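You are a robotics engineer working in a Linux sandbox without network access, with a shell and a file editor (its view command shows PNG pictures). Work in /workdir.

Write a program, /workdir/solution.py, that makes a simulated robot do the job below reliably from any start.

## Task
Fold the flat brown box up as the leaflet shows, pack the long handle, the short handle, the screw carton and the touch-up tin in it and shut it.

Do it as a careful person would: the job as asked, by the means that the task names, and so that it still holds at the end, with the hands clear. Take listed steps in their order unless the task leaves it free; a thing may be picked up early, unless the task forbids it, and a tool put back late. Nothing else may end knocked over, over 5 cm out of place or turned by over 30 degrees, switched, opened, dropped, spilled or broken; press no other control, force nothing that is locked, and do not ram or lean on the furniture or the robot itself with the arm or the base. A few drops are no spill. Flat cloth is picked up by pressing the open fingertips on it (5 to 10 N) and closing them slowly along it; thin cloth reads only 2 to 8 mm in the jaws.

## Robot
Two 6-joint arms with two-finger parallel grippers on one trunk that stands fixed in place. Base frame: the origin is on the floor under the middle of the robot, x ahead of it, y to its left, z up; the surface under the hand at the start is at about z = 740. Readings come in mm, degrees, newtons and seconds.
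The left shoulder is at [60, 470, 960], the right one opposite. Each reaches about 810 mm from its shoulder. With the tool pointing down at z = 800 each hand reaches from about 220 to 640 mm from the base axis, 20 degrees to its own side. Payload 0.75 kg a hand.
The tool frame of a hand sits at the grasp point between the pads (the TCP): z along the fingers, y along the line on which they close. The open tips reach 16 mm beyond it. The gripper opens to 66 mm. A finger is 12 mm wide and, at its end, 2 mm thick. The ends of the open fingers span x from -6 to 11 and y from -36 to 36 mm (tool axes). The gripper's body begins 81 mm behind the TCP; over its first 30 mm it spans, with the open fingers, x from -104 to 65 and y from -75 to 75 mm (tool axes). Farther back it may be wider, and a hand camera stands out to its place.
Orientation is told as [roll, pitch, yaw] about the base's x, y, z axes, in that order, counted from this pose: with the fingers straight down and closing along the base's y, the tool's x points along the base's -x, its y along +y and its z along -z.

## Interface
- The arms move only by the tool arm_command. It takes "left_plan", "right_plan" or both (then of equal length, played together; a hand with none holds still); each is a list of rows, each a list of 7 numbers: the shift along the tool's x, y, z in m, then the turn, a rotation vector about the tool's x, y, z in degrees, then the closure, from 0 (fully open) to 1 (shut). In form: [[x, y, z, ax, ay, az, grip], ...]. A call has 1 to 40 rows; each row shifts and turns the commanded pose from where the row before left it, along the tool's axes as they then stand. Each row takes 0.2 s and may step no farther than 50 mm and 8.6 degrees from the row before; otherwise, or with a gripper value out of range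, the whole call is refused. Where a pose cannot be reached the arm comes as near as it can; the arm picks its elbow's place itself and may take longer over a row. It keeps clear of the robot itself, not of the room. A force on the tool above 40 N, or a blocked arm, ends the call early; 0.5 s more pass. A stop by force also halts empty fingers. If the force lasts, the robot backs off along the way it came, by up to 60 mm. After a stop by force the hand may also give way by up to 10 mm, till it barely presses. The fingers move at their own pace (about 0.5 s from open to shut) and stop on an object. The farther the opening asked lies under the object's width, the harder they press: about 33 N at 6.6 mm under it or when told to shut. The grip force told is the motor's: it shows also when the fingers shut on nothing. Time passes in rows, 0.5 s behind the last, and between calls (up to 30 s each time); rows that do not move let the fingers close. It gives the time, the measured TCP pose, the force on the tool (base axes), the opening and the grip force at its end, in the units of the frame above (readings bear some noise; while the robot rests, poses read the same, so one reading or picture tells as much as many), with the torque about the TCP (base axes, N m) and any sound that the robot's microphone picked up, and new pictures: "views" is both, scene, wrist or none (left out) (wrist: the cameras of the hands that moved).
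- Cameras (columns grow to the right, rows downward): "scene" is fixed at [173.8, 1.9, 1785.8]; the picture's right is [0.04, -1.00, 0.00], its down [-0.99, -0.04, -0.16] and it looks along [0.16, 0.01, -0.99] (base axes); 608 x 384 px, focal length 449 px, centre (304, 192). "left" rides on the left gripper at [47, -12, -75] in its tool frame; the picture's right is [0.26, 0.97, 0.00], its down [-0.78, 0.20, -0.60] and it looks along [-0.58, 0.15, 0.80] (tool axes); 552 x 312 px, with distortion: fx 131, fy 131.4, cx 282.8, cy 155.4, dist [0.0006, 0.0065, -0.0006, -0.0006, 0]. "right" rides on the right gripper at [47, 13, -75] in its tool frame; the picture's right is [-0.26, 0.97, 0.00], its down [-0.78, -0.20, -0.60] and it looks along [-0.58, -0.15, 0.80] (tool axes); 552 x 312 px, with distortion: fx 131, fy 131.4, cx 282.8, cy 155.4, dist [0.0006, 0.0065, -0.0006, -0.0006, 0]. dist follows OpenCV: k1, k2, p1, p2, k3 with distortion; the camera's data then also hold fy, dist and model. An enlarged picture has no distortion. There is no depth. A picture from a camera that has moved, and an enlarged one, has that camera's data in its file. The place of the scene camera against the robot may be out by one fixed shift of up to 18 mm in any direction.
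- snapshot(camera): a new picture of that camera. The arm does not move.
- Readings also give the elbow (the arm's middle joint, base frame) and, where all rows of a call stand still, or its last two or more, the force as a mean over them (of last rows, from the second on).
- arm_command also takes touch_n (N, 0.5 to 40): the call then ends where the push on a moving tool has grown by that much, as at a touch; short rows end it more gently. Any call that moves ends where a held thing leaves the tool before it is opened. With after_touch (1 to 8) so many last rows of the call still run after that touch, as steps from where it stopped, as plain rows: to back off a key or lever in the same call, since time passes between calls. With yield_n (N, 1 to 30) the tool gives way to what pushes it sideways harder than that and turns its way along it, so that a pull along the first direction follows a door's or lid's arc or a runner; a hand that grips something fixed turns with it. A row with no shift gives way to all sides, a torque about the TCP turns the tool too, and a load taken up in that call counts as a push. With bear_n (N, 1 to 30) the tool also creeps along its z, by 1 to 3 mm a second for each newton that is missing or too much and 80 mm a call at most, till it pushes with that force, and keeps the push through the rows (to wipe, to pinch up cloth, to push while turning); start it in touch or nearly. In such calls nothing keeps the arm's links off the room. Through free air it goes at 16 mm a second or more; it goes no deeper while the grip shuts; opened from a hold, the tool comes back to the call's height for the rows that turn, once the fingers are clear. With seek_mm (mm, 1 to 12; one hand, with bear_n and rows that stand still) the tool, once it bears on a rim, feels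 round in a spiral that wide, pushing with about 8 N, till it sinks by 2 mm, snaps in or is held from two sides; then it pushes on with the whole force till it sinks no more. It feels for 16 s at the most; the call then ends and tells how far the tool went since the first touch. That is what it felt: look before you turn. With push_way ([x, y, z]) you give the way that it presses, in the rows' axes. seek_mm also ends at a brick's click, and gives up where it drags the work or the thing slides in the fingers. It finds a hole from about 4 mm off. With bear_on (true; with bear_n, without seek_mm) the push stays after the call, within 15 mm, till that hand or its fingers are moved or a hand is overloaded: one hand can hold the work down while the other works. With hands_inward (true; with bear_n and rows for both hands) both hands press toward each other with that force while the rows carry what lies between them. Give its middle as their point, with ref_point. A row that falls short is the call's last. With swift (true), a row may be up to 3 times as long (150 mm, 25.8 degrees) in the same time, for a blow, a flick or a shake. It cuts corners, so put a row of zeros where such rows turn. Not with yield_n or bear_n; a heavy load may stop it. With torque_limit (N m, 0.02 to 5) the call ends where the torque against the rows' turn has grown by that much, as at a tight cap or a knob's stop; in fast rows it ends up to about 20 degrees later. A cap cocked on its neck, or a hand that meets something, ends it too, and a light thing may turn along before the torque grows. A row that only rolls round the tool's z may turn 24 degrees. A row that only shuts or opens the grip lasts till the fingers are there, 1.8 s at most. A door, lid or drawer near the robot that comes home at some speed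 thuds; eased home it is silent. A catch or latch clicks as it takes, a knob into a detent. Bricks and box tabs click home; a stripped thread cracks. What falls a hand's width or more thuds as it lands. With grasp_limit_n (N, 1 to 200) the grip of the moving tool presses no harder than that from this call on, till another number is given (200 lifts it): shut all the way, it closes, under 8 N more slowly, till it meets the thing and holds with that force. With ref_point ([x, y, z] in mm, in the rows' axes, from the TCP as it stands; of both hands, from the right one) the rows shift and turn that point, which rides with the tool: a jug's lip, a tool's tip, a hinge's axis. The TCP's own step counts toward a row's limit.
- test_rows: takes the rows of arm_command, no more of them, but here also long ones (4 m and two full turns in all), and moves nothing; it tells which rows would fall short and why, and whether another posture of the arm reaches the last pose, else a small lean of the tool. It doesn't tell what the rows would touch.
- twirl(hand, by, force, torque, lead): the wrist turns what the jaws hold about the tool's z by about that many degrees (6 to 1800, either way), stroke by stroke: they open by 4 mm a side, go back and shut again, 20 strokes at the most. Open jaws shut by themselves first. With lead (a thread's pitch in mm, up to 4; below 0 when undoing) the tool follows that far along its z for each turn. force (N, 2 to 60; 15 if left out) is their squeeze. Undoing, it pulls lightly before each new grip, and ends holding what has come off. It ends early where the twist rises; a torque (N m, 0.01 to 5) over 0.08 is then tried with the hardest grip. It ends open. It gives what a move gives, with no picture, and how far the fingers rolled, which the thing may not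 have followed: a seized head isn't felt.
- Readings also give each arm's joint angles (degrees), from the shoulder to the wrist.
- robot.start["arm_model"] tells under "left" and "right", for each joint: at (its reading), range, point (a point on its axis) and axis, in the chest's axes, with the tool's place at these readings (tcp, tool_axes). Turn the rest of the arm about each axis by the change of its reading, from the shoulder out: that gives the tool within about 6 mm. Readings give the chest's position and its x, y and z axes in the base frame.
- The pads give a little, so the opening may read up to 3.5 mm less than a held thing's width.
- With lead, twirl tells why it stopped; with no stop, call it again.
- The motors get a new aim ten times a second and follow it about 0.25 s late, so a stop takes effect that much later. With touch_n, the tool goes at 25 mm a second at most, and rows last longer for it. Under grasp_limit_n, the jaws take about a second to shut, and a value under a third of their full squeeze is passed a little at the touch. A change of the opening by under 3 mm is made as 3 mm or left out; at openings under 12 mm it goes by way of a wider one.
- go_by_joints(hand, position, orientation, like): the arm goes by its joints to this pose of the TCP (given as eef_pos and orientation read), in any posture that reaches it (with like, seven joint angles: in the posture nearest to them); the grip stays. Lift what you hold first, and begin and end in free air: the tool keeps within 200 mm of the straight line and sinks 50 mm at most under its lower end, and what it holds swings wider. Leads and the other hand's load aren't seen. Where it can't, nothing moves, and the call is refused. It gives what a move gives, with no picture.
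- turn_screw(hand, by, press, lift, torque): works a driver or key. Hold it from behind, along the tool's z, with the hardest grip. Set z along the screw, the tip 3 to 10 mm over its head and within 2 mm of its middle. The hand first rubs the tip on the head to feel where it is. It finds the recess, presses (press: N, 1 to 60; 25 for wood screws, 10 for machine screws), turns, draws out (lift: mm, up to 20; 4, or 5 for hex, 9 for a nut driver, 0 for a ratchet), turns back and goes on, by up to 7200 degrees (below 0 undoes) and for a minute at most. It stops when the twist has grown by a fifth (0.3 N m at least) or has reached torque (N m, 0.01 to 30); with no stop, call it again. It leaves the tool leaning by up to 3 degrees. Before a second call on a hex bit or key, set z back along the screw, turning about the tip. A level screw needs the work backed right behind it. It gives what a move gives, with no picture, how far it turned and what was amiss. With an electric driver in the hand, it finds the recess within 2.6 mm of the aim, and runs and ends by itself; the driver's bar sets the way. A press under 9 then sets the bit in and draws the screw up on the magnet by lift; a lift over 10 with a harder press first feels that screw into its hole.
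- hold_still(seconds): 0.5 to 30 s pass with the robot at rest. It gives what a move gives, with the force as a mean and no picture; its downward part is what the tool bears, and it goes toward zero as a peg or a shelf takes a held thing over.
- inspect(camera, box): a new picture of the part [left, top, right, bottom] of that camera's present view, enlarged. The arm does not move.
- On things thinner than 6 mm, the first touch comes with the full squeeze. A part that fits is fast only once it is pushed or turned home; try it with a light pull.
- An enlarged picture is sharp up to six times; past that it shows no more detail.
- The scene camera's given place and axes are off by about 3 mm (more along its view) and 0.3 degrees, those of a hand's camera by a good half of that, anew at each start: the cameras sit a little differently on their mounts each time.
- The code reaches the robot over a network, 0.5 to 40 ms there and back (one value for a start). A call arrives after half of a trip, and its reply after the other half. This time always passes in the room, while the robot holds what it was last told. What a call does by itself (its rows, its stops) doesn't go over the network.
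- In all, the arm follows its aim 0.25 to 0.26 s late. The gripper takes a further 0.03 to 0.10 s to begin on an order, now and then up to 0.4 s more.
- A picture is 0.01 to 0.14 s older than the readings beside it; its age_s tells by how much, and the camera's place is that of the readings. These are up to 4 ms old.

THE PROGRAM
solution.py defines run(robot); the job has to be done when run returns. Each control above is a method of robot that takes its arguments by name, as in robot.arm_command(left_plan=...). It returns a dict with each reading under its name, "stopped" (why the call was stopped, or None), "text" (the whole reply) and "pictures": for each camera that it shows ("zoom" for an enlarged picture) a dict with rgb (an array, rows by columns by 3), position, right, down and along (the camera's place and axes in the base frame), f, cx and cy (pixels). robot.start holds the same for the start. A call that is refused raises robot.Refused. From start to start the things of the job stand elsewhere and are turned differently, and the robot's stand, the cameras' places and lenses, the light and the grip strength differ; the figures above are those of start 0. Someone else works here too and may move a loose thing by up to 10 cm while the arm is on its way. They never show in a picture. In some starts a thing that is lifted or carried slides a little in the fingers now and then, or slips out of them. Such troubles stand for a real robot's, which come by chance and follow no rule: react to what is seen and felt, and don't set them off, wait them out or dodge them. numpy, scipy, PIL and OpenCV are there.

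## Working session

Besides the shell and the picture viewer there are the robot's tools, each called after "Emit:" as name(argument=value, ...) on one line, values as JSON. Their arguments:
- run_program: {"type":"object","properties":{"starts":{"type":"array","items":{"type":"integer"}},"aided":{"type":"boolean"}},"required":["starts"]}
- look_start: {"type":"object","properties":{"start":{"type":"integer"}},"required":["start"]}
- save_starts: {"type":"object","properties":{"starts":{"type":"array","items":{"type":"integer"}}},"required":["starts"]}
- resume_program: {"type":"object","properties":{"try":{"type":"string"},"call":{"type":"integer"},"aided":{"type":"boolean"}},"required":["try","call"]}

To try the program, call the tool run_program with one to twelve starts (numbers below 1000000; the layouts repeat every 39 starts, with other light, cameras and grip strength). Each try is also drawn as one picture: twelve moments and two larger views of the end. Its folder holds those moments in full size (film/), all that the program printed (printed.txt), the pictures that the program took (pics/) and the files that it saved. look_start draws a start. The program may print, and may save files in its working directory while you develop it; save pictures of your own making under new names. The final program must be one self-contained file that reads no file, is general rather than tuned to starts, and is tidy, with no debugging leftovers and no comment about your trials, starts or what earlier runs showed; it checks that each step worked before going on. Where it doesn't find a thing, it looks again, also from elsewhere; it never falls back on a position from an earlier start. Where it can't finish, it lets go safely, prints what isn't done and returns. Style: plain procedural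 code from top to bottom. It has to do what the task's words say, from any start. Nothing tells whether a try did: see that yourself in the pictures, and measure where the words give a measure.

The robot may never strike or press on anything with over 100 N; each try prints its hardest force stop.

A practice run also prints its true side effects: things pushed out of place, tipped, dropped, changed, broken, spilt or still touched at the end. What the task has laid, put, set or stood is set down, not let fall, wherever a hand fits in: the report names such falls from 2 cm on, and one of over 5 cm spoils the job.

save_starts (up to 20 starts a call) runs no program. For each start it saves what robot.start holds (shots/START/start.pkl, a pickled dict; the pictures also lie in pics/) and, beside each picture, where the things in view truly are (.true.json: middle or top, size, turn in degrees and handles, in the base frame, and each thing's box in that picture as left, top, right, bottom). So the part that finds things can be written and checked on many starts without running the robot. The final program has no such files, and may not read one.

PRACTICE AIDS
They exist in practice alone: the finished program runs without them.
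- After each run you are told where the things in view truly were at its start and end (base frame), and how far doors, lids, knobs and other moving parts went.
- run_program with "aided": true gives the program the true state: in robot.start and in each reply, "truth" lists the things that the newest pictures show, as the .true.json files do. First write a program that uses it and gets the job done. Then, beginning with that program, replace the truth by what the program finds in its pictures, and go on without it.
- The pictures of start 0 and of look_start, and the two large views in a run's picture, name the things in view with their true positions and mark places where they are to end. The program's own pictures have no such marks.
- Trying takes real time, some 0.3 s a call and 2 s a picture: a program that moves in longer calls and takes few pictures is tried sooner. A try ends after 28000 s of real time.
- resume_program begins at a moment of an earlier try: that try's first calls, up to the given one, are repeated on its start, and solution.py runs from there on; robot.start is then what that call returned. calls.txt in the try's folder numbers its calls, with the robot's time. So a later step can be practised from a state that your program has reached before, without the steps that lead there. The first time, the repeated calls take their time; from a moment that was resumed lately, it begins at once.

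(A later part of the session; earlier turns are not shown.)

```bash
cd /workdir; cat src/e_fold.py
```

```text
# ---------------------------------------------------------------- placing the box

# For each kind of work: the best y for the box; how far from its middle the hands work toward the trunk, and between
# which v; how far the table has to back it there; and how far the sides and the wings reach toward the leaflet.
NEEDS = {'near side': (30, 114, (30, 30), 132, 158, 146), 'far side': (30, 100, (30, 30), 105, 160, 192),
         'ears': (30, 108, (-90, 110), 105, 150, 146), 'tray': (-50, 121, (20, 225), 132, 110, 146)}


def drawback(place, work):
    """How badly a place suits this work: the box should lie clear of the trunk, the table's edge and the leaflet."""
    best_y, inward, ends, backed, side, wing = NEEDS[work]
    x, y, yaw = place
    u, v, _ = relative(place, placed(state['leaflet'], np.linspace(LEAFLET[0], LEAFLET[2], 85))).T
    reach = np.interp(v, [-200, -150, 150, 190, 300, 360], [105, side, side, 146, wing, wing - 50])
    on_leaflet = (reach - u)[(v > -200) & (v < 360)].max(initial=0)
    nearest = placed(place, [(-inward, end, 0) for end in ends])[:, 0].min()
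    too_near = max(0, state['trunk'] - nearest, state['edge'] + backed - inward - nearest)
    awkward = max(x - 398, .3 * (386 - x), 0) + .4 * abs(y - best_y) + abs(yaw) * (.6 + .06 * abs(yaw))
    return 1.5 * on_leaflet + 4 * too_near + awkward


def work_place(work):
    places = [(x, NEEDS[work][0], yaw) for x in range(356, 431, 2) for yaw in range(-12, 13)]
    return np.array(min(places, key=lambda place: drawback(place, work)), float)


def fingertip(hand, place, spot, push):
    """A waypoint for the shut fingertips at a spot on the box, leaning toward the shoulder as far as needed."""
    point = placed(place, spot)
    bearing = np.degrees(np.arctan2(*(point - shoulder(hand))[1::-1]))
    lean = np.degrees(np.arcsin(np.clip((np.linalg.norm((point - shoulder(hand))[:2]) - 560) / 216, .15, .75)))
    rotation = rot(z=bearing) @ rot(y=-lean) @ DOWN
    return waypoint(point - [0, 0, TABLE], rotation, 0, 0, push, place=(0, 0, 0))


def slide_blank(goal):
    """Press the box down with a fingertip of each hand and slide it to the goal."""
    start, spots = box['place'], {}
    for hand, v in (('left', 240), ('right', -115 if box['angles']['front wall'] < 5 else -35)):
        u = min(range(-80, 81, 10), key=lambda u: abs(placed(start, [u, v, 0])[0] - 370) + abs(u) / 4)
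        spots[hand] = np.array([u, v, 3.0])

    def both(place, rise=0, press=0, drag=0):
        ways = {}
        for hand, spot in spots.items():
            travel = placed(goal, spot) - placed(start, spot)
            push = drag * travel / max(np.linalg.norm(travel), 5) - [0, 0, press]
            ways[hand] = fingertip(hand, place, spot + [0, 0, rise], push)
        return ways

    def follow(points, **options):
        go([point['left'] for point in points], [point['right'] for point in points], **options)

    follow([both(start, 80), both(start, 30), both(start, 8)], step=20, turn=8)
    follow([both(start), both(start, 0, 8)], step=3)
    follow([both(start + (goal - start) * share, 0, 8, 4) for share in [*np.linspace(0, 1, 6), 1, 1, 1]], step=8)
    follow([both(goal, 0, 4), both(goal), both(goal, 15), both(goal, 70)], step=15)
    box['place'] = goal


def front_wall_grip(gap, rise=0, push=(0, 0, 0)):
    return along([0, -88, 22 + rise], gap=gap, push=push)


def take_front_wall():
    """Grip the front wall lightly: a hard pinch works its tabs out of their slots."""
    go(right=[front_wall_grip(44, 60), front_wall_grip(44)] + [front_wall_grip(0)] * 4, step=15, grasp_limit_n=14)


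def leave_front_wall():
    go(right=[front_wall_grip(0)] * 2 + [front_wall_grip(44)] * 2 + [front_wall_grip(44, 60)], step=12)


def carry_tray(goal):
    """Take the folded tray by its front wall and slide it to the goal."""
    take_front_wall()
    box['place'] = goal
    leave_front_wall()


# ---------------------------------------------------------------- sides and wings

def crease_near_side():
    """The right hand holds the near side down while a left fingertip lifts the opposite edge of the flat box."""
    def hold(rise, push=(0, 0, 0)):
        return across('right', [-110, 30, 3 + rise], 2, 28, push=push)

    def edge(angle, away=0, rise=0, push=(0, 0, 0)):
        (c, s), length = cos_sin(angle), 250.2 + away
        return across('left', [length * c + 1.5 * s - 101.5, 30, 1.5 + length * s - 1.5 * c + rise], 5 - .8 * angle, 28,
                      1, 66, push)

    def lift(angle, force):
        c, s = cos_sin(angle)
        return edge(angle, push=force * np.array([-c - .29 * s, 0, .29 * c - s]))

    firm = hold(0, (5, 0, -16))
    go([edge(0, 5, 70), edge(0, 5, 8)], [hold(70), hold(8)], step=15)
    go([edge(0, 5), edge(0, 5, push=(0, 0, -3)), edge(0, push=(-7, 0, -2))],
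       [hold(0), hold(0, (4, 0, -16)), firm], step=3)
    go([lift(angle, 7) for angle in [*np.linspace(0, 46, 14)[1:], *[46] * 10]], [firm], step=10)
    shares = np.linspace(1, 0, 7)[1:]
    lowering = [lift(22 + 24 * share, 1 + 6 * share) for share in shares]
    easing = [hold(0, (5 * share, 0, -8 - 8 * share)) for share in shares]
    go(lowering + [edge(22, 15), edge(22, 15), edge(10, 15, 30), edge(10, 15, 70)],
       easing + [hold(0, (0, 0, -6)), hold(10), hold(50)], step=15)
    box['angles']['near side'] = 21


def tip_up(grip, hold):
    """Tip the box up by a wall and lower it again, while the other hand holds a panel down.

    grip(angle, gap, rise) and hold(rise, press) give the waypoints of the two hands.
    """
    angles = np.linspace(0, 56, 12)
    up, down = angles[1:], angles[-2::-1]
    easing = [hold(np.interp(angle, [0, 25], [14, 3]), np.interp(angle, [20, 40], [0, 1])) for angle in down]
    return [([grip(0, 44, 70), grip(0, 44, 35), grip(0, 44)], [hold(70), hold(8), hold(0)]),
            ([grip(0, 44), grip(0), grip(0)], [hold(0, 1)]),
            ([grip(angle) for angle in up] + [grip(56)] * 8, [hold(4 * cos_sin(angle)[1], 1) for angle in up]),
            ([grip(angle) for angle in down] + [grip(0), grip(0, 40), grip(0, 40, 70)],
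             easing + [hold(20), hold(60), hold(70)])]


def crease_sideways(s, kind):
    """The left hand holds a side or a wing down while the right tips the box up by the opposite side wall."""
    hinge, v, lean, grip_v = {'side': (101.5, 30, 28, 30), 'wing': (97, 225, 20, 20)}[kind]

    def hold(rise, press=0):
        return across('left', [s * (hinge + 9), v, 3 + rise], 4 * s, lean, push=(0, 0, -9 * press))

    def grip(angle, gap=0, rise=0):
        c, k = cos_sin(angle)
        return across('right', [s * (103 - 204.5 * c + 20 * k), grip_v, 204.5 * k + 20 * c + rise],
                      s * max(.7 * angle, 5 * s), gap=gap)

    for gripping, holding in tip_up(grip, hold):
        go(holding, gripping, step=12)
    box['angles'][f'{END[s]} {kind}'] = 21


def fold_over(s, kind):
    """Fold a creased side or wing as far inward as it goes, while the other hand anchors the box."""
    hinge, length, v = {'side': (101.5, 47.2, 30), 'wing': (97, 39.3, 200)}[kind]
    pusher, holder = ('right', 'left') if s < 0 else ('left', 'right')

    def pad(angle, away=0, rise=0, force=0):
        (c, k), below = cos_sin(angle), np.interp(angle, [45, 90], [8, 12])
        radius, drop = (length, below) if angle < 90 else (length - below, 0)
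        point = [s * (hinge + radius * c + 1.5 * k + away), v, max(radius * k + 1.5 - 1.5 * c - drop, 5) + rise]
        c, k = cos_sin(max(angle - 90, 0))
        lean = np.interp(angle, [25, 70], [5, 28]) if s < 0 else 28     # upright, the gripper passes over the trunk
        return across(pusher, point, -s * np.interp(angle, [90, 150], [2, -20]), lean, s, 66,
                      (-s * force * c, 0, -force * k))

    def anchor(against=0, rise=0, press=16):
        if s < 0:
            return across(holder, [hinge + 8.5, v, 3 + rise], 0, 28, push=(-.6 * against, 0, -press))
        return across(holder, [-hinge, v, 16 + rise], 5, 28, gap=0 if press else 44,
                      push=(.55 * against, 0, -press / 2))

    go(**{pusher: [pad(16, 9, 70), pad(16, 9, 8)], holder: [anchor(0, 70, 0), anchor(0, 8, 0)]}, step=15)
    go(**{pusher: [pad(16, 9), pad(16, 9), pad(16, 2)], holder: [anchor(0, 0, 0), anchor()]}, step=3)
    force = 8
    for start, end in ((16, 40), (40, 65), (65, 100), (100, 140), (140, 178)):
        angles = np.linspace(start, end, 6)
        go(**{pusher: [pad(angle, force=force) for angle in angles],
              holder: [anchor(force * cos_sin(max(angle - 90, 0))[0]) for angle in angles]}, step=4)
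        c, k = cos_sin(max(end - 90, 0))
        force = np.clip(force + .6 * lag_of(pusher) @ [s * c, 0, k], 3, 14)
    go(**{pusher: [pad(180, force=10)] * 12, holder: [anchor()]})
    go(**{pusher: [pad(angle) for angle in np.linspace(165, 85, 6)]}, step=8)
    go(**{pusher: [pad(85, 20), pad(85, 20, 60)], holder: [anchor(0, 0, 0), anchor(0, 70, 0)]}, step=10)
    box['angles'][f'{END[s]} {kind}'] = 84 if kind == 'side' else 96


def floor_hold(hand, u, v, rise, press=0):
    return along([u, v, 3 + rise], 30 * SIDE[hand], push=(0, 0, -press))


# ---------------------------------------------------------------- ears and front wall

def fold_ear(s, which):
    """Sweep an ear inward with one open finger, low down, while the other hand holds the floor."""
    e, pusher, holder = (-1, 'right', 'left') if which == 'front' else (1, 'left', 'right')

    def pad(angle, rise=0, force=0, away=0, inward=0):
        (c, k), radius = cos_sin(angle), np.interp(angle, [80, 120], [38, 42]) - inward
        behind = np.interp(angle, [0, 90, 130, 170], [2, 7, 8, 10])
        point = [s * (102 - radius * k + behind * c + away), e * (93 + radius * c + behind * k),
                 np.interp(angle, [80, 120], [8, 28]) + rise]
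        return across(pusher, point, s * min(angle / 6, 5), 24, s, 66, (-s * c * force, -e * k * force, 0))

    holding = [floor_hold(holder, -35 * s, -5 * e, *step) for step in ((70,), (8,), (3,), (0,), (0, 16))]
    go(**{pusher: [pad(0, rise, away=17, inward=46) for rise in (70, 45, 0)], holder: holding[:3]}, step=15)
    go(**{holder: holding[3:]}, step=3)
    angles = [*np.linspace(0, 90, 9)[1:], *np.linspace(90, 162, 9)]
    go(**{pusher: [pad(0, away=8, inward=30), pad(0)] + [pad(angle, force=2.5) for angle in angles]}, step=6)
    go(**{pusher: [pad(163, force=2)] * 8 + [pad(150), pad(130), pad(110), pad(100, 45)]}, step=8)
    go(**{holder: holding[3::-1]}, step=15)
    box['angles'][f'{END[s]} {which} ear'] = 88


def pinch_back_ear(s):
    """Pinch a back ear flat against its side, so that it stays out of the back wall's way."""
    def jaws(v, inward, outward, rise=0):
        middle = s * (101.5 + (outward - inward) / 2)
        return across('left', [middle, v, 16 + rise], -3, 24, gap=max(0, inward + outward))

    holding = [floor_hold('right', -35 * s, -5, *step) for step in ((70,), (8,), (3,), (0,), (0, 16))]
    go([jaws(118, 36, 18, 70), jaws(118, 36, 18, 50)], holding, step=12)
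    sweep = [jaws(118, 36, 18), jaws(95, 36, 18), jaws(80, 34, 16), jaws(67, 26, 11), jaws(57, 15, 6)]
    go(sweep + [jaws(55, 1, -1)] * 12, step=8)
    go(sweep[:1:-1] + [jaws(85, 34, 16, 55)], step=10, rubbing=True)
    go(right=holding[3::-1], step=15)
    box['angles'].update({f'{END[s]} side': 88, f'{END[s]} back ear': 93})


def crease_front():
    """The right hand holds the front wall down while the left tips the box up by its near side."""
    def hold(rise, press=0):
        return floor_hold('right', 0, -101, rise, 14 * press)

    def grip(angle, gap=0, rise=0):
        c, k = cos_sin(angle)
        return across('left', [-104, 120 * c - 21 * k - 88, 120 * k + 21 * c + rise], -3, 35 - angle / 2, gap=gap)

    for gripping, holding in tip_up(grip, hold):
        go(gripping, holding, step=12)
    box['angles']['front wall'] = 22


def roll_front():
    """Push the front wall up, roll the inner wall over the ears, pinch it home and press its tabs into their slots.

    Meanwhile the left hand holds the far side upright, which stops the wall from being pushed in over the floor.
    """
    def hold(press=0, against=0, gap=0, rise=0):
        return across('left', [101.5, 36 + .4 * rise, 16 + rise], -3, 28, gap=gap, push=(0, -against, -press))

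    def inner_pad(v, z, tilt, gap, push=(0, 0, 0)):
        return along([56, v, z], -tilt, 1, gap, push)

    def raising(angle, away=0, rise=0, force=0):
        c, s = cos_sin(angle)
        return inner_pad(-93.5 - 100.3 * c - 1.5 * s - away, 100.3 * s - 8.5 - 1.5 * c + rise,
                         np.interp(angle, [20, 90], [22, 12]), np.interp(angle, [55, 90], [0, 44]), (0, force, 0))

    def backing(angle, away=0, rise=0, force=0):
        c, s = cos_sin(angle)
        return along([56, -93 - 39 * c - away, 39 * s + rise], -70, -1, 66, (0, force, 0))

    def rolling(slope):
        """The pad on the inner wall, when that points this far below the level."""
        (c, s), (top_c, top_s) = cos_sin(slope), cos_sin(np.interp(slope, [-90, -10], [5, 50]))
        v = -91.5 + 6.3 * top_s + 37.5 * c + np.interp(slope, [-90, 0, 90], [-3.5, 0, 1.5])
        z = 49.5 + 6.3 * top_c - 37.5 * s + 1.5 * c
        force = np.interp(slope, [-90, -50, 0, 25, 60], [4.5, 6, 6.5, 5.5, 0])
        if sprung and slope < 8:
            tilt = np.degrees(np.arctan2(z - 39, v + 93))
            return inner_pad(v, z, tilt, np.hypot(z - 39, v + 93), (0, np.interp(slope, [-30, 8], [4, 2]), -force * c))
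        gap = max(44 * (slope < 0), v + np.interp(slope, [0, 12], [102, 92]))
        return inner_pad(v, z, np.interp(slope, [30, 70], [12, 0]), gap, (0, -force * min(s, 0), -force * c))

    def pinch(tilt=0, press=0, z=14):
        return along([56, -88, z], tilt, push=(0, 0, -press))

    def ridge(rise, press=0):
        return across('left', [-72, -83, 53 + rise], -13, 22, push=(0, 0, -press))

    # Half rolled, the wall is too limp to be pushed up by its edge; then the outer finger backs it.
    stands, bend = box['angles']['front wall'], box['angles']['wall top'] + box['angles']['inner wall']
    sprung = stands + 1.5 * bend > 90
    lift, start, away, slope = (backing, min(stands, 50), 35, -60) if sprung else (raising, 14, 10, -90)
    state['clicks'] = 0
    go([hold(gap=44, rise=rise) for rise in (70, 35, 0)], [lift(start, away, rise) for rise in (60, 10, 0)],
       step=15, grasp_limit_n=200)
    go([hold(gap=44), hold(), hold(), hold(12)], [lift(start, 8), lift(start, 3)], step=3)
    go([hold(12, 2)], [lift(angle, force=4) for angle in np.linspace(start, 90, 11)], step=6)
    for last in (-40, -15, 0, 15, 30, 45, 60, 90):
        if slope < last:
            go([hold(12, 5 * (last < 0))], [rolling(at) for at in np.linspace(slope, last, 6)], step=5, rubbing=True)
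            box['angles'].update({'front wall': 52, 'wall top': 25 + .25 * last, 'inner wall': 25 + .25 * last})
            slope = last
        if lag_of('right')[2] > 27:
            raise Trouble('the inner wall does not go down')
    go(right=[pinch()] * 5, step=5, rubbing=True)
    for _ in range(8):      # if the tabs stick on the floor, working the jaws like a ratchet lifts them
        if gap_of('right') > 11 and not state['clicks']:
            go(right=[pinch(8, z=6)] * 3 + [pinch(4, z=18)] + [pinch(4 - gap_of('right'), z=18)] * 4 + [pinch()],
               turn=3, rubbing=True)
    if not 6.5 < gap_of('right') < 22 and not state['clicks']:
        raise Trouble('the inner wall does not lie against the ears')
    go([hold(), hold(gap=40), hold(gap=40), hold(gap=40, rise=60),
        across('left', [-15, 45, 75], -8), ridge(35), ridge(5)], step=15, rubbing=True)
    for press in (16, 20, 22, 22):
        if not state['clicks']:
            go([ridge(2)], [pinch(-5), pinch(), pinch(), pinch()], turn=3, rubbing=True, grasp_limit_n=200)
            go([ridge(0), ridge(0, 8), ridge(0, 8)] + [ridge(0, press)] * 4, [pinch()] * 3 + [pinch(0, 8)],
               step=3, rubbing=True, grasp_limit_n=14)
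        for tilts, limit in (((-6, -6), 14), ((-6, -6, -6, 0, 6, 6, 6), 200), ((0, 0, 0), 14)):
            if not state['clicks']:     # the ratchet worked the other way drags the inner wall down
                go([ridge(0, press - 2)], [pinch(tilt, 6) for tilt in tilts], turn=3, rubbing=True, grasp_limit_n=limit)
    if state['clicks']:
        box['angles'].update(ROLLED)
    go([ridge(0), ridge(30), ridge(70)], [pinch()], rubbing=True)
    go(right=[stay('right', 50), stay('right', 50), stay('right', 50, rise=70)])


def seat_front():
    """Press the front wall's ridge down, so that the tabs sit deep in their slots."""
    def ridge(rise, press=0):
        return across('right', [0, -89, 52 + rise], 0, 4, push=(0, 0, -press))

    go(right=[ridge(50), ridge(6)], turn=8)
    go(right=[ridge(0, press) for press in (0, 12, 18, 22) for _ in range(5)], step=3)
    go(right=[ridge(0), ridge(60)], step=15)


# ---------------------------------------------------------------- flap and lid

def fold_flap():
    """The right hand tips the box so that the flap comes off the table; the left takes it and bends it up."""
    def wall(tip):
        c, k = cos_sin(tip)
        return along([0, 5 * c - 22 * k - 93, 5 * k + 22 * c], -tip)

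    def flap(tip, angle, gap=0, away=0, push=(0, 0, 0)):
        (c, k), (flap_c, flap_k) = cos_sin(.92 * tip), cos_sin(angle)
        return along([0, 404.7 * c - 93 + (11 + away) * flap_c, 404.7 * k + 1.5 + (11 + away) * flap_k], 90 - angle,
                     gap=gap, push=push)

    go([along([0, 330, 184], 30, gap=66)], grasp_limit_n=200)
    take_front_wall()
    go([along([0, 400, 184], 45, gap=66), flap(16, 30, 66, 60)], [wall(8), wall(16)], step=20)
    go([flap(16, 30, 66)] * 2 + [flap(16, 30)] * 3, step=10)
    tips = np.linspace(16, 0, 7)[1:]
    go([flap(tip, 75 - tip * 45 / 16) for tip in tips], [wall(tip) for tip in tips], step=10)
    go([flap(0, angle, push=(0, 0, -3)) for angle in (90, 110, 130, 130, 130, 130, 130)])
    go([flap(0, 105), flap(0, 80), flap(0, 78, 30), flap(0, 78, 30), flap(0, 78, 30, 60)], step=12)
    leave_front_wall()
    box['angles']['flap'] = 67


def on_lid(back, lid, distance, height):
    """The point (u = 0) at this distance from the lid's hinge and height over its inner face's plane."""
    (back_c, back_s), (c, s) = cos_sin(back), cos_sin(back + lid)
    return np.array([0, 91.5 + 48 * back_c + distance * c - height * s, 1.5 + 48 * back_s + distance * s + height * c])


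def crease_lid():
    """Lift the lid by a wing, so that it stays high enough for a finger to get under it."""
    def wing(angle, gap=0, away=0):
        point = on_lid(.85 * angle, .15 * angle, 95, 18 + away) + [-95, 0, 0]
        return across('left', point, 5, 25 - .7 * angle, gap=gap)

    take_front_wall()
    go([wing(0, 40, 70), wing(0, 40), wing(0, 40)], step=15)
    go([wing(0)] * 9, [front_wall_grip(0, push=(0, 0, -6))], grasp_limit_n=15)
    go([wing(angle) for angle in [*np.linspace(0, 78, 14)[1:], *[78] * 12]], step=12)
    go([wing(65), wing(50), wing(38), wing(32, 30), wing(32, 30), wing(32, 30, 60)], step=12, grasp_limit_n=200)
    leave_front_wall()
    box['angles']['back wall'] = 22


def raise_lid():
    """Get a finger behind the lid, push the back wall upright and bend the lid over until it hangs above the tray."""
    def behind(back, lid, distance, away=0):
        point = on_lid(back, lid, distance, -1.5 - away)
        return along([0, point[1], max(point[2], 50)], np.interp(back + lid, [30, 90, 150], [72, 42, 50]))

    back, lid = box['angles']['back wall'], box['angles']['lid']
    take_front_wall()
    go([along([0, 360, 220], 30, gap=0), behind(back, lid, 225, 35), behind(back, lid, 148, 25)], step=20)
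    go([behind(back + (90 - back) * share, lid + 10 * share, np.interp(share, [.4, 1], [148, 95]))
        for share in np.linspace(0, 1, 11)], [front_wall_grip(0, push=(0, 0, -6))], step=10)
    go(right=[front_wall_grip(40), front_wall_grip(40), front_wall_grip(40, 40), along([0, -130, 70], -25, gap=40),
              along([0, -104, 12], -35), along([0, -97, 12], -35)], step=15)
    go([behind(90, angle, 85) for angle in np.linspace(min(lid + 12, 60), 60, 9)], step=8)
    if lag_of('left')[2] > 15:
        raise Trouble('the lid does not go down')


def tuck_flap():
    """With one right finger on the lid and the other pushing the flap in, shut the lid; the left backs the box."""
    def jaws(ajar, inward, gap, tilt, against=0, press=0, rise=0):
        return along(on_lid(90, 90 - ajar, 172.2 - inward, -1.5) + [0, 0, rise], tilt, 1, gap, (0, against, -press))

    def backing(away, z=38, against=0):
        return along([0, 94 + away, z], 25, push=(0, -against, 0))

    go(right=[along([0, -125, 20], -30), along([0, -125, 150], -10, gap=66), jaws(32, 28, 66, -4, rise=22),
              jaws(32, 28, 66, -4, rise=3), jaws(23, 28, 66, -4)], step=12)
    go([along([0, 45, 125], 45), backing(14, 90), backing(14), backing(2), backing(0)], step=12)
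    go(right=[jaws(18, 28, 66, -4)], step=5)
    force = 7
    go([backing(0, against=force)], [jaws(18, 46, 44, -4, force)] * 2, step=3, rubbing=True)
    force = np.clip(force - lag_of('right')[1], 2, 14)
    go([backing(0, against=force)], [jaws(18, 46, 44, -4, force)] * 3 + [jaws(8, 46, 44, -14, force, 2)] * 4,
       step=3, rubbing=True)
    go([backing(0, against=1)], [jaws(7, 46, 66, -6, 0, 3)] * 2, step=3, rubbing=True)
    go([backing(0, against=3)], [jaws(0, 46, 66, 0, 0, press) for press in (3, 10, 16) for _ in range(3)],
       step=5, rubbing=True)
    go([backing(6)], [jaws(0, 46, 66, 0), jaws(0, 46, 66, 0, rise=15)], step=5, rubbing=True)
    go([backing(15, 90), backing(60, 160)], [jaws(0, 46, 66, 0, rise=70)], rubbing=True)


def shut_lid():
    raise_lid()
    tuck_flap()
    box['angles'].update({'back wall': 90, 'lid': 90, 'flap': 88, 'near wing': 90, 'far wing': 90})
```

```bash
cd /workdir; cat src/f_run.py; cat dev/harness.py; cat dev/sol.sh; ls runs/091_start155 runs/091_start167 runs/091_start184
```

```text
# ---------------------------------------------------------------- the job

def attempt(action, arguments=(), changed=()):
    """Do something to the box, come clear of it whatever happens, and look at the result."""
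    try:
        action(*arguments)
    except Trouble as trouble:
        print(f'{action.__name__}: {trouble}')
        state['trunk'] += 7 * (str(trouble) == TRUNK)
        let_go()
    look_at_box(*changed)


def bring_box():
    """Slide the box to a place that suits the present work, unless it is seen to lie well enough."""
    work = state['work']
    for slack in (17, 27, 40):
        goal = work_place(work)
        if drawback(box['place'], work) < drawback(goal, work) + slack:
            return
        attempt(carry_tray if box['angles']['front wall'] > LATCHED else slide_blank, [goal])


def fold(panel, least, action, *arguments, carrying=()):
    """Repeat an action until the panel is seen to stand at this angle or more; carrying names others that it bends."""
    for _ in range(6):
        if box['angles'][panel] < least:
            bring_box()
            attempt(action, arguments, [panel, *carrying])
    if box['angles'][panel] < least:
        raise Trouble(f'the {panel} stays at {box["angles"][panel]:.0f} degrees')


def raise_panel(s, kind):
    """Crease a side or a wing unless it is well on its way, and fold it over."""
    panel = f'{END[s]} {kind}'
    if box['angles'][panel] < 38:
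        attempt(*((crease_near_side, []) if panel == 'near side' else (crease_sideways, [s, kind])), [panel])
        bring_box()
    if box['angles'][panel] > 9:
        fold_over(s, kind)


def begin(robot):
    state.clear()
    state.update(robot=robot, reply=robot.start, scene=told_pose(robot.start['pictures']['scene']), adrift=False,
                 clicks=0, balks=0, work='near side', trunk=256)
    box.update(place=np.zeros(3), angles=dict.fromkeys(PANELS, 0.0))
    packed.clear()
    for hand in SIDE:
        position, rotation = forward(hand, read_joints(hand))
        axes, eye = told_pose(robot.start['pictures'][hand])
        arms[hand] = {'offsets': np.zeros(6), 'gap': 66,
                      'camera axes': rotation.T @ axes, 'camera': (eye - position) @ rotation}
        come_to_rest(hand, read_joints(hand), (position, rotation))


def get_ready():
    for hand, s in SIDE.items():
        swing(hand, np.array([300, s * 450, 1000.0]), rot(z=-s * 90) @ DOWN)
    if not any(calibrate(higher) for higher in (40, 0, 20)):
        raise Trouble('the cameras could not be calibrated on the flat box')
    survey()
    places = [work_place(work) + [0, 80 * (work == 'tray'), 0] for work in NEEDS]
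    clear_the_way(swept([box['place'], places[0]]) | swept(places))
    look_at_box()
    bring_box()
    if not calibrate():
        calibrate()
    look_at_box()


def fold_sides():
    for s, end in END.items():
        state['work'] = f'{end} side'
        fold(f'{end} side', 74, raise_panel, s, 'side')


def fold_ears():
    state['work'] = 'ears'
    for which in ('front', 'back'):
        for s, end in END.items():
            fold(f'{end} {which} ear', 45, fold_ear, s, which)


def latch_front():
    """Roll the front wall over unless it is seen to stand, and press it home. Handling can make it spring open."""
    fold('front wall', LATCHED, roll_front, carrying=('wall top', 'inner wall'))
    box['angles'].update(ROLLED)
    attempt(seat_front)


def fold_front():
    fold('front wall', 12, crease_front)
    latch_front()
    for s in END:
        attempt(pinch_back_ear, [s])


def fold_wings():
    state['work'] = 'tray'
    for s, end in END.items():
        fold(f'{end} wing', 80, raise_panel, s, 'wing')


def fold_lid_flap():
    latch_front()
    fold('flap', 45, fold_flap)
    latch_front()


def pack_parts():
    """Pack the parts one by one, until none is seen on the table any more."""
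    for _ in range(3):
        survey()
        if len(packed) == len(PARTS):
            return
        for name in PARTS:
            for _ in range(4):
                if name not in packed:
                    bring_box()
                    shift_part(name, footprint(box_at(box['place'], box['angles']), 45), into_box=True)
    raise Trouble('could not pack the ' + ' and the '.join(name for name in PARTS if name not in packed))


def shut_box():
    for _ in range(5):
        bring_box()
        creased = box['angles']['back wall'] + box['angles']['lid'] > 14
        attempt(shut_lid if creased else crease_lid, [], ['back wall', 'lid'])
        if box['angles']['back wall'] + box['angles']['lid'] > 168:
            return
    raise Trouble('the lid does not stay shut')


JOB = (('getting the flat box into place', get_ready), ('folding the sides up', fold_sides),
       ('folding the ears in', fold_ears), ('rolling the front wall over', fold_front),
       ('folding the wings up', fold_wings), ('folding the flap up', fold_lid_flap),
       ('packing the parts', pack_parts), ('shutting the lid', shut_box))


def run(robot):
    begin(robot)
    for number, (_, stage) in enumerate(JOB):
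        try:
            stage()
        except (Trouble, robot.Refused) as trouble:
            let_go()
            print(f'Stopped: {trouble}. Not done: ' + ', '.join(task for task, _ in JOB[number:]) + '.')
            return
    print('The box is folded, packed and shut.')
"dev wrapper round main.py: logs, truth comparison, checkpoints"
import sys,pickle,time,copy,traceback,importlib.util,types
import numpy as np
np.set_printoptions(suppress=True,linewidth=200,precision=1)
def load_main(path='/workdir/dev/main.py'):
    m=types.ModuleType('main'); exec(compile(open(path).read(),path,'exec'),m.__dict__); return m
NM={'left side':'near side','right side':'far side','front wall':'front wall','wall top':'wall top','inner wall':'inner wall','back wall':'back wall','lid':'lid','lid flap':'flap','left front ear':'near front ear','right front ear':'far front ear','left back ear':'near back ear','right back ear':'far back ear','left lid wing':'near wing','right lid wing':'far wing'}
SH={'near side':'nS','far side':'fS','front wall':'F','wall top':'T','inner wall':'I','back wall':'B','lid':'L','flap':'P','near front ear':'nfe','far front ear':'ffe','near back ear':'nbe','far back ear':'fbe','near wing':'nW','far wing':'fW'}
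PIV={'near side':(-101.5,0),'far side':(101.5,0),'front wall':(0,-91.5),'back wall':(0,91.5),'wall top':(0,-139.5),'inner wall':(0,-145.8),'lid':(0,139.5),'flap':(0,311.7),'near front ear':(-125.35,-88.5),'far front ear':(125.35,-88.5),'near back ear':(-125.35,88.5),'far back ear':(125.35,88.5),'near wing':(-97,225.6),'far wing':(97,225.6)}
def f(v,n=0): return '['+' '.join(f'{x:.{n}f}' for x in v)+']'
def truth_box(m,T):
    ang=dict.fromkeys(m.PANELS,0.); ang.update({NM[k[15:]]:t['now'] for k,t in T.items() if k[15:] in NM})
    fr={None:(np.eye(3),np.zeros(3))}
    for n,(par,h,ax,_) in m.PANELS.items():
        R=m.rot(*np.multiply(ax,ang[n])); Rp,tp=fr[par]; fr[n]=Rp@R,Rp@(h-R@h)+tp
    A=[];B=[]
    for k,t in T.items():
        if k=='flat brown box': A.append([0,0]);B.append(t['centre'][:2])
        n=NM.get(k[15:])
        if n: R,p=fr[m.PANELS[n][0]]; A.append((R@[*PIV[n],1.5]+p)[:2]);B.append(t['pivot'][:2])
    if len(A)<3: return None,ang
    A=np.array(A,float);B=np.array(B);a=A-A.mean(0);b=B-B.mean(0)
    yaw=np.degrees(np.arctan2((a[:,0]*b[:,1]-a[:,1]*b[:,0]).sum(),(a*b).sum()))
    return np.r_[B.mean(0)-m.rot(z=yaw)[:2,:2]@A.mean(0),yaw],ang
class Proxy:
    def __init__(s,robot,m,start=None,n=0):
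        s.r=robot;s.m=m;s.start=start or robot.start;s.Refused=robot.Refused;s.n=n;s.T={};s.fresh={};s.shown={};s.take(robot.start)
    def take(s,r):
        for t in r.get('truth') or []: s.T[t['name']]=t; s.fresh[t['name']]=t
    def __getattr__(s,name):
        def call(**kw):
            if name=='arm_command' and s.__dict__.get('film'): kw.setdefault('views',s.film)
            s.n+=1; r=getattr(s.r,name)(**kw); s.take(r); m=s.m
            if name=='inspect': s.pic=r['pictures']['zoom']
            if 'left_eef_pos' in r:
                fn=[x.name for x in traceback.extract_stack() if x.filename.endswith('main.py')]
                fn=[x for x in fn if x not in('go','follow','take_front_wall','leave_front_wall','stand_aside')][-1:]; old=m.state.get('reply'); m.state['reply']=r; t=''
                for h in ('left','right'):
                    if 'joints' in m.arms.get(h,{}) :
                        p=m.true_pose(h,m.read_joints(h))[0]
                        t+=f" {h[0].upper() if h+'_plan' in kw else h[0]}{f(m.relative(m.box['place'],p))}e{f(m.lag_of(h))}F{f(r[h+'_ft_force'])}g{r[h+'_finger_gap']:.0f}"+(f"/{r[h+'_grasp_force']:.0f}" if r[h+'_grasp_force']>2 and r[h+'_finger_gap']>1 else '')
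                m.state['reply']=old
                ch=' '.join(f"{SH[NM[k[15:]]]}={v['now']:.0f}" for k,v in s.T.items() if k[15:] in NM and abs(v['now']-s.shown.get(k,0))>1.5 and not s.shown.update({k:v['now']}))
                ex=[l[:150] for l in r['text'].split('\n') if l.startswith(('stopped','heard')) or 'out of reach' in l]
                print(('#! ' if any('heard' not in l for l in ex) else '')+str(s.n),*fn,t,ch,*ex)
            return r
        return call
def setup(robot,resume=None,use_truth=False,out=True):
    m=load_main(); 
    if out: sys.stdout=open('out.txt','w',buffering=1)
    if resume:
        d=pickle.load(open(resume,'rb')); P=Proxy(robot,m,d['start'],d['n']); P.T={**d['T'],**P.T}
        for k in('state','arms','box','parts'): getattr(m,k).update(d[k])
        m.state.update(robot=P,reply=d['state']['reply']); m.state.setdefault('trunk',256); m.state.setdefault('edge',200); m.state.setdefault('balks',0); m.state.setdefault('work','near side')
        m.packed.update(d.get('packed',set(m.PARTS)-set(d['parts'])))
        L=m.state.get('leaflet')
        if L is not None and L.ndim==2:
            ys=np.where(L.any(1))[0][40:-40]; k,c=np.polyfit(ys-540,L[ys].argmax(1)+100,1); m.state['leaflet']=np.array([c+k*(ys.mean()-540),ys.mean()-540,-np.degrees(np.arctan(k))])
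    else: P=Proxy(robot,m)
    m.P=P; P.data=[]; P.shots=[]
    def save():
        pickle.dump(dict(start=P.start,n=P.n,T=P.T,state={k:v for k,v in m.state.items() if k!='robot'},arms=m.arms,box={k:v for k,v in m.box.items() if k!='views'},parts=m.parts,packed=m.packed),open(f'ck{P.n}.pkl','wb'))
    m.save=save
    map_of=m.map_of
    def map2(pic,R,eye): P.shots.append((pic,R,eye)); return map_of(pic,R,eye)
    m.map_of=map2
    def record(kind,before,**kw):
        P.data.append(dict(kind=kind,n=P.n,shots=P.shots,T=dict(P.T),before=before,after=copy.deepcopy({k:v for k,v in m.box.items() if k!='views'}),parts=copy.deepcopy(m.parts),**kw)); P.shots=[]
    def wrap(name,after,ck=False):
        fn=getattr(m,name)
        def w(*a,**k):
            P.fresh={}; P.shots=[]; before=copy.deepcopy({k:v for k,v in m.box.items() if k!='views'}); t=time.process_time(); r=None
            try: r=fn(*a,**k); return r
            finally:
                record(name,before,args=a); print(f'# {P.n} {name} {time.process_time()-t:.0f}s',after(a,r))
                if ck: save()
        w.__name__=name; setattr(m,name,w)
    def box_line(a,r):
        tp,ta=truth_box(m,P.fresh); b=m.box; s=f(b['place'],1)
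        if tp is not None:
            d=b['place']-tp; s+=' err'+f(d,1)
            if use_truth and 'bias' in m.state: b['place']=tp+m.state['bias']
            else: m.state['bias']=d
        _,ta=truth_box(m,P.T)
        s+=' '+' '.join(f"{SH[k]}{ta[k]:.0f}/{b['angles'][k]:.0f}" for k in SH if k in a or abs(ta[k]-b['angles'][k])>6 or abs(ta[k]-P.shown.get('#'+k,0))>3)
        P.shown.update({'#'+k:v for k,v in ta.items()})
        if use_truth and P.T: b['angles']=ta
        return s+f" sure {getattr(m,'sure',0):.2f}"
    fit_box=m.fit_box
    def fb(*a,**k):
        r=fit_box(*a,**k); m.sure=r[2]; return r
    m.fit_box=fb
    def part_err(n):
        p=m.parts.get(n); t=P.T.get(n)
        if p is None: return n[:5]+' None'
        if t is None: return n[:5]+f(p)
        per=360 if 'handle' in n else 180
        return n[:5]+f(p[:2])+'err'+f([*(p[:2]-t['centre'][:2]),0 if 'tin' in n else (p[2]-t['yaw']+per/2)%per-per/2])
    def cal_line(a,r):
        m.state.pop('bias',None)
        return f"{r} {box_line((),r)} "+' '.join(f(m.arms[h]['offsets'],1) for h in m.arms)+' scene'+f(m.state['scene'][1]-P.start['pictures']['scene']['position'])
    wrap('look_at_box',box_line,True); wrap('find_blank',box_line); wrap('calibrate',cal_line,True)
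    def gl(a,r):
        tp,_=truth_box(m,P.fresh); return f(r-m.box['place'],1)+(' err'+f(r-tp,1) if tp is not None else '')+f' sure {m.sure:.2f}'
    wrap('glance_at_box',gl)
    wrap('survey',lambda a,r:' '.join(part_err(n) for n in m.parts if n not in m.packed)+f" edge{m.state.get('edge')}",True); wrap('look_at_part',lambda a,r:part_err(a[0]))
    m.print=lambda *a:print('#!',*a)
    m.finish=lambda:pickle.dump(P.data,open('data.pkl','wb'))
    return m,P
def guarded(m,fn):
    try: fn()
    except Exception: print('#! '+traceback.format_exc().replace('\n','\n#! ')[-900:])
    finally: m.finish()
#!/bin/sh
# usage: sol.sh "python statements" [resume-ck]
R=None; [ -n "$2" ] && R="'/workdir/$2'"
sh /workdir/dev/build.sh
cat > /workdir/solution.py <<EOT
import sys; sys.path.insert(0,'/workdir/dev')
from harness import *
def run(robot):
    m,P=setup(robot,resume=$R)
    def job():
        $1
    guarded(m,job)
EOT
runs/091_start155:
calls.txt
ck101.pkl
ck27.pkl
ck32.pkl
ck421.pkl
ck66.pkl
ck74.pkl
film.png
out.txt
printed.txt
solution.py

runs/091_start167:
calls.txt
ck27.pkl
ck32.pkl
film.png
out.txt
printed.txt
solution.py

runs/091_start184:
calls.txt
ck103.pkl
ck27.pkl
ck32.pkl
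ck418.pkl
ck68.pkl
ck76.pkl
film.png
out.txt
printed.txt
solution.py
```

```bash
cd /workdir; grep -n '^#' runs/091_start155/out.txt | cut -c1-260 | head -50; echo; grep -n '^#' runs/091_start167/out.txt | cut -c1-220 | tail -32
```

```text
4:# 4 find_blank 1s [370.0 202.8 14.3] err[-8.1 2.9 -0.0]  sure 0.99
23:# 27 calibrate 5s True [372.0 198.1 14.5] err[-6.1 -1.7 0.1]  sure 0.99 [-0.0 0.2 -0.1 0.6 1.8 -1.4] [1.4 0.4 -0.2 -3.2 0.6 -1.3] scene[5 -3 -10]
26:# 32 survey 5s long [434 -77]err[-6 1 1] short[297 -161]err[-4 1 0] screw[598 -131]err[-5 4 0] touch[417 -176]err[-4 2 0] edge180
28:# 36 look_at_part 1s long [434 -78]err[-6 0 0]
36:# 46 look_at_part 2s short[297 -162]err[-4 0 0]
44:# 56 look_at_part 0s touch[418 -179]err[-4 -1 0]
52:# 66 look_at_box 1s [372.5 198.6 14.5] err[-5.6 -1.2 0.2]  sure 1.00
58:# 74 look_at_box 1s [392.2 46.0 1.0] err[-5.5 -0.5 0.1]  sure 1.00
60:# 76 find_blank 1s [392.2 46.0 1.0] err[-5.4 -0.5 0.1]  sure 1.00
79:# 97 calibrate 4s True [391.3 46.3 1.1] err[-6.4 -0.2 0.2]  sure 1.00 [-0.1 0.1 -0.0 0.6 1.8 -1.5] [1.6 0.3 0.0 -3.4 0.5 -1.0] scene[5 -2 -9]
81:# 101 look_at_box 1s [391.3 46.1 1.0] err[-6.4 -0.5 0.1]  sure 1.00
87:# 109 look_at_box 1s [392.3 46.1 1.0] err[-6.5 -0.5 0.1] nS16/18 sure 1.00
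93:# 117 look_at_box 1s [389.0 29.2 0.0] err[-7.0 -0.5 0.0]  sure 0.99
105:# 131 look_at_box 1s [394.2 34.0 -2.3] err[-10.7 -0.7 -0.5] nS84/86 nfe-8/-7 nbe-9/-8 sure 1.00
111:# 139 look_at_box 1s [398.2 34.8 -2.7] err[-9.2 -0.3 -0.7] fS19/15 B4/0 sure 0.98
117:# 147 look_at_box 1s [384.8 29.5 -0.6] err[-7.8 -0.1 -0.4]  sure 1.00
129:# 161 look_at_box 1s [395.5 31.0 -0.9] err[-7.3 -0.3 0.3] fS88/89 ffe-33/92 fbe-34/-32 sure 0.98
137:# 171 look_at_box 1s [395.0 31.0 -0.9] err[-5.2 -0.8 0.2] nS76/77 nfe85/88 ffe-33/92 sure 0.97
145:# 181 look_at_box 1s [395.0 31.0 -0.9] err[-4.9 -0.6 0.1] ffe-33/92 nbe86/88 sure 0.98
153:# 191 look_at_box 1s [395.0 32.0 -0.9] err[-5.8 -0.6 0.1] fS82/83 ffe-33/92 fbe87/88 sure 0.97
159:# 199 look_at_box 1s [395.8 30.0 -0.8] err[-5.8 -1.2 -0.1] nS84/86 fS88/89 F20/24 ffe-43/92 sure 0.96
168:#! 208 roll_front  L[102 38 33]e[1 1 -1]F[-4 2 3]g2/32 R[59 -77 46]e[-0 1 4]F[-3 -3 1]g38/4  stopped in row 1 (right hand): the held thing left the tool; the commanded pose is now the measured one
183:# 225 look_at_box 2s [396.8 30.5 -0.1] err[-5.4 -1.1 -0.0] nS89/89 F89/90 T90/82 I89/98 nfe90/88 ffe-70/92 sure 0.95
188:# 232 look_at_box 1s [396.8 30.5 -0.1] err[-5.5 -1.2 0.0] T90/82 I89/98 ffe-70/92 sure 0.98
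194:# 240 look_at_box 1s [397.0 32.0 0.0] err[-5.7 -0.2 -0.1] T90/82 I89/98 ffe-70/92 nbe97/93 sure 0.96
200:# 248 look_at_box 1s [397.5 32.5 0.0] err[-5.6 -0.4 -0.0] T90/82 I89/98 ffe-68/92 fbe97/93 sure 0.96
204:# 254 look_at_box 1s [389.0 -50.0 0.0] err[-2.5 -0.8 0.6] T89/82 I90/98 ffe-68/92 sure 0.94
210:# 262 look_at_box 1s [389.2 -50.2 -0.2] err[-7.6 -0.0 -0.6] T89/82 I90/98 ffe-64/92 nW24/26 sure 0.92
222:# 276 look_at_box 1s [389.2 -49.8 -1.0] err[-7.5 0.3 -0.8] T89/80 I90/98 ffe-64/92 nW98/95 sure 0.94
228:# 284 look_at_box 1s [392.5 -50.8 -2.4] err[-6.7 0.7 -0.8] T89/78 I90/98 ffe-64/92 fW19/36 sure 0.93
240:# 298 look_at_box 1s [403.8 -53.8 -3.5] err[-2.1 -0.2 0.5] T89/78 I90/98 ffe-64/92 fW98/100 sure 0.94
245:# 305 look_at_box 1s [403.8 -53.8 -3.5] err[-7.3 0.1 -0.7] T89/80 I90/98 ffe-64/92 sure 0.95
255:# 317 look_at_box 1s [406.8 -56.2 -3.5] err[-7.1 -0.9 -0.4] T88/78 I91/98 P68/69 ffe-65/92 sure 0.96
260:# 324 look_at_box 1s [406.8 -55.8 -3.5] err[-7.1 -0.5 -0.4] T88/80 I91/98 ffe-65/92 sure 0.96
263:# 329 survey 5s long [429 -413]err[-3 2 0] short[328 -220]err[-4 1 -0] screw[600 -124]err[-7 4 -2] touch[420 -217]err[-4 3 0] edge181
265:# 333 look_at_part 1s long [430 -414]err[-2 1 0]
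271:# 340 glance_at_box 0s [0.0 0.0 0.0] err[-4.4 -0.3 0.1] sure 0.97
273:# 343 glance_at_box 0s [0.0 0.2 0.0] err[-4.5 -0.1 0.2] sure 0.97
276:# 348 look_at_box 1s [406.8 -55.5 -3.5] err[-7.1 -0.3 -0.4] T88/78 I91/98 ffe-65/92 sure 0.95
278:# 352 look_at_part 2s short[328 -222]err[-4 -0 0]
285:# 360 glance_at_box 0s [0.0 0.0 0.0] err[-4.6 -0.2 0.2] sure 0.98
287:# 363 glance_at_box 0s [0.0 0.0 0.0] err[-4.6 -0.2 0.2] sure 0.98
290:# 368 look_at_box 1s [406.8 -55.5 -3.5] err[-7.1 -0.2 -0.4] T88/77 I91/98 ffe-65/92 sure 0.97
292:# 372 look_at_part 1s screw[601 -124]err[-6 4 -1]
300:# 382 look_at_part 1s screw[425 -283]err[-4 0 0]
306:# 389 glance_at_box 0s [-3.0 -1.8 -1.7] err[-4.5 -0.2 -0.0] sure 0.98
308:# 392 glance_at_box 0s [-3.0 -1.8 -1.7] err[-4.5 -0.2 -0.0] sure 0.98
311:# 397 look_at_box 1s [402.0 -63.0 -5.2] err[-7.7 0.1 -0.6] T88/75 I91/98 ffe-64/92 sure 0.97
313:# 401 look_at_part 0s touch[420 -219]err[-5 1 0]
319:# 408 glance_at_box 0s [0.0 -0.2 0.0] err[-5.1 -0.2 -0.1] sure 0.98

72:# 88 calibrate 4s True [393.2 40.5 -2.6] err[-6.3 3.6 0.4]  sure 1.00 [-0.7 -0.4 1.1 0.4 1.6 1.3] [1.2 0.2 -0.2 -0.7 -0.5 3.1] scene[7 -4 -5]
74:# 92 look_at_box 1s [393.5 40.2 -2.6] err[-6.1 3.3 0.4]  sure 0.99
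80:# 100 look_at_box 1s [394.0 41.5 -2.7] err[-6.1 2.7 0.4] nS16/16 sure 0.99
92:# 114 look_at_box 1s [397.5 47.0 -4.6] err[-9.6 3.2 0.2] nS84/87 nfe-11/-9 nbe-11/-11 sure 0.99
98:# 122 look_at_box 1s [398.2 44.7 -4.8] err[-9.0 3.0 0.2] fS25/33 sure 1.00
110:# 136 look_at_box 1s [407.7 48.5 -4.0] err[-7.0 3.5 0.7] fS83/85 ffe-6/-4 fbe-6/-3 sure 1.00
116:# 144 look_at_box 1s [389.0 30.8 -0.4] err[-6.6 3.4 0.8]  sure 0.98
124:# 154 look_at_box 1s [388.5 29.8 -0.5] err[-5.5 3.1 0.5] nS77/78 nfe87/89 sure 0.99
132:# 164 look_at_box 1s [389.2 30.0 -0.3] err[-5.6 3.7 0.5] fS70/72 ffe81/82 sure 0.99
140:# 174 look_at_box 1s [390.2 30.5 -0.2] err[-6.6 3.4 0.7] nbe87/88 sure 0.98
148:# 184 look_at_box 1s [390.2 31.5 -0.1] err[-5.4 3.4 0.7] fbe83/88 sure 0.99
154:# 192 look_at_box 1s [389.8 29.2 0.1] err[-4.4 2.5 0.2] nS85/88 F20/26 sure 0.97
176:# 216 look_at_box 2s [389.2 29.0 0.7] err[-4.7 3.0 0.7] nS90/92 fS92/94 F89/90 T93/82 I86/98 nfe90/91 ffe90/80 sure 0.99
181:# 223 look_at_box 1s [389.0 29.0 0.7] err[-4.9 2.6 0.7] T93/82 I86/98 ffe90/81 sure 1.00
187:# 231 look_at_box 1s [389.2 29.2 0.7] err[-4.7 2.7 0.6] T93/82 I86/98 ffe90/81 nbe97/93 sure 0.99
193:# 239 look_at_box 1s [390.5 30.0 0.7] err[-3.5 3.1 0.7] T93/82 I86/98 ffe90/81 fbe97/93 sure 0.99
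197:# 245 look_at_box 1s [386.5 -50.2 0.3] err[-6.6 3.4 0.1] T92/82 I87/98 ffe90/81 sure 0.98
203:# 253 look_at_box 1s [387.8 -52.2 1.2] err[-1.2 4.3 1.6] T92/82 I87/98 ffe90/81 nW18/20 sure 0.96
215:# 267 look_at_box 1s [388.2 -53.0 1.0] err[-1.3 3.9 1.5] T92/81 I87/98 ffe90/81 nW98/100 sure 0.95
221:# 275 look_at_box 1s [390.0 -52.0 1.0] err[-1.0 3.5 1.3] T92/80 I87/98 ffe90/81 fW22/9 sure 0.96
223:# 279 look_at_box 1s [390.0 -52.0 1.0] err[-1.0 3.5 1.3] T92/80 I87/98 ffe90/81 fW22/9 sure 0.96
229:# 287 look_at_box 1s [391.5 -53.2 1.9] err[-0.3 3.3 1.4] T91/80 I88/98 ffe90/81 fW22/9 sure 0.97
231:# 291 look_at_box 1s [391.5 -52.2 1.9] err[-0.3 4.3 1.4] T91/81 I88/98 ffe90/81 fW22/6 sure 0.97
237:# 299 look_at_box 1s [392.5 -54.0 2.5] err[-0.6 3.5 1.4] T91/81 I88/98 ffe90/81 fW23/8 sure 0.97
239:# 303 look_at_box 1s [392.2 -53.8 2.4] err[-0.8 3.8 1.3] T91/81 I88/98 ffe90/81 fW23/6 sure 0.97
245:# 311 look_at_box 1s [395.0 -54.2 2.7] err[0.1 3.6 1.4] T91/80 I88/98 ffe90/81 fW22/8 sure 0.96
247:# 315 look_at_box 1s [394.5 -54.2 2.7] err[-0.4 3.6 1.4] T91/80 I88/98 ffe90/81 fW22/8 sure 0.97
253:# 323 look_at_box 1s [395.8 -58.2 3.2] err[-0.9 3.9 1.3] T90/80 I89/98 ffe90/81 fW22/8 sure 0.98
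255:# 327 look_at_box 1s [395.8 -58.5 3.2] err[-0.9 3.6 1.3] T90/78 I89/98 ffe90/81 fW22/4 sure 0.96
261:# 335 look_at_box 1s [396.2 -58.0 3.5] err[-1.1 4.0 1.2] T90/78 I89/98 ffe90/81 fW22/6 sure 0.97
263:# 339 look_at_box 1s [396.2 -58.0 3.5] err[-1.1 4.0 1.2] T90/78 I89/98 ffe90/81 fW22/7 sure 0.98
264:#! Stopped: the far wing stays at 7 degrees. Not done: folding the wings up, folding the flap up, packing the parts, shutting the lid.
```

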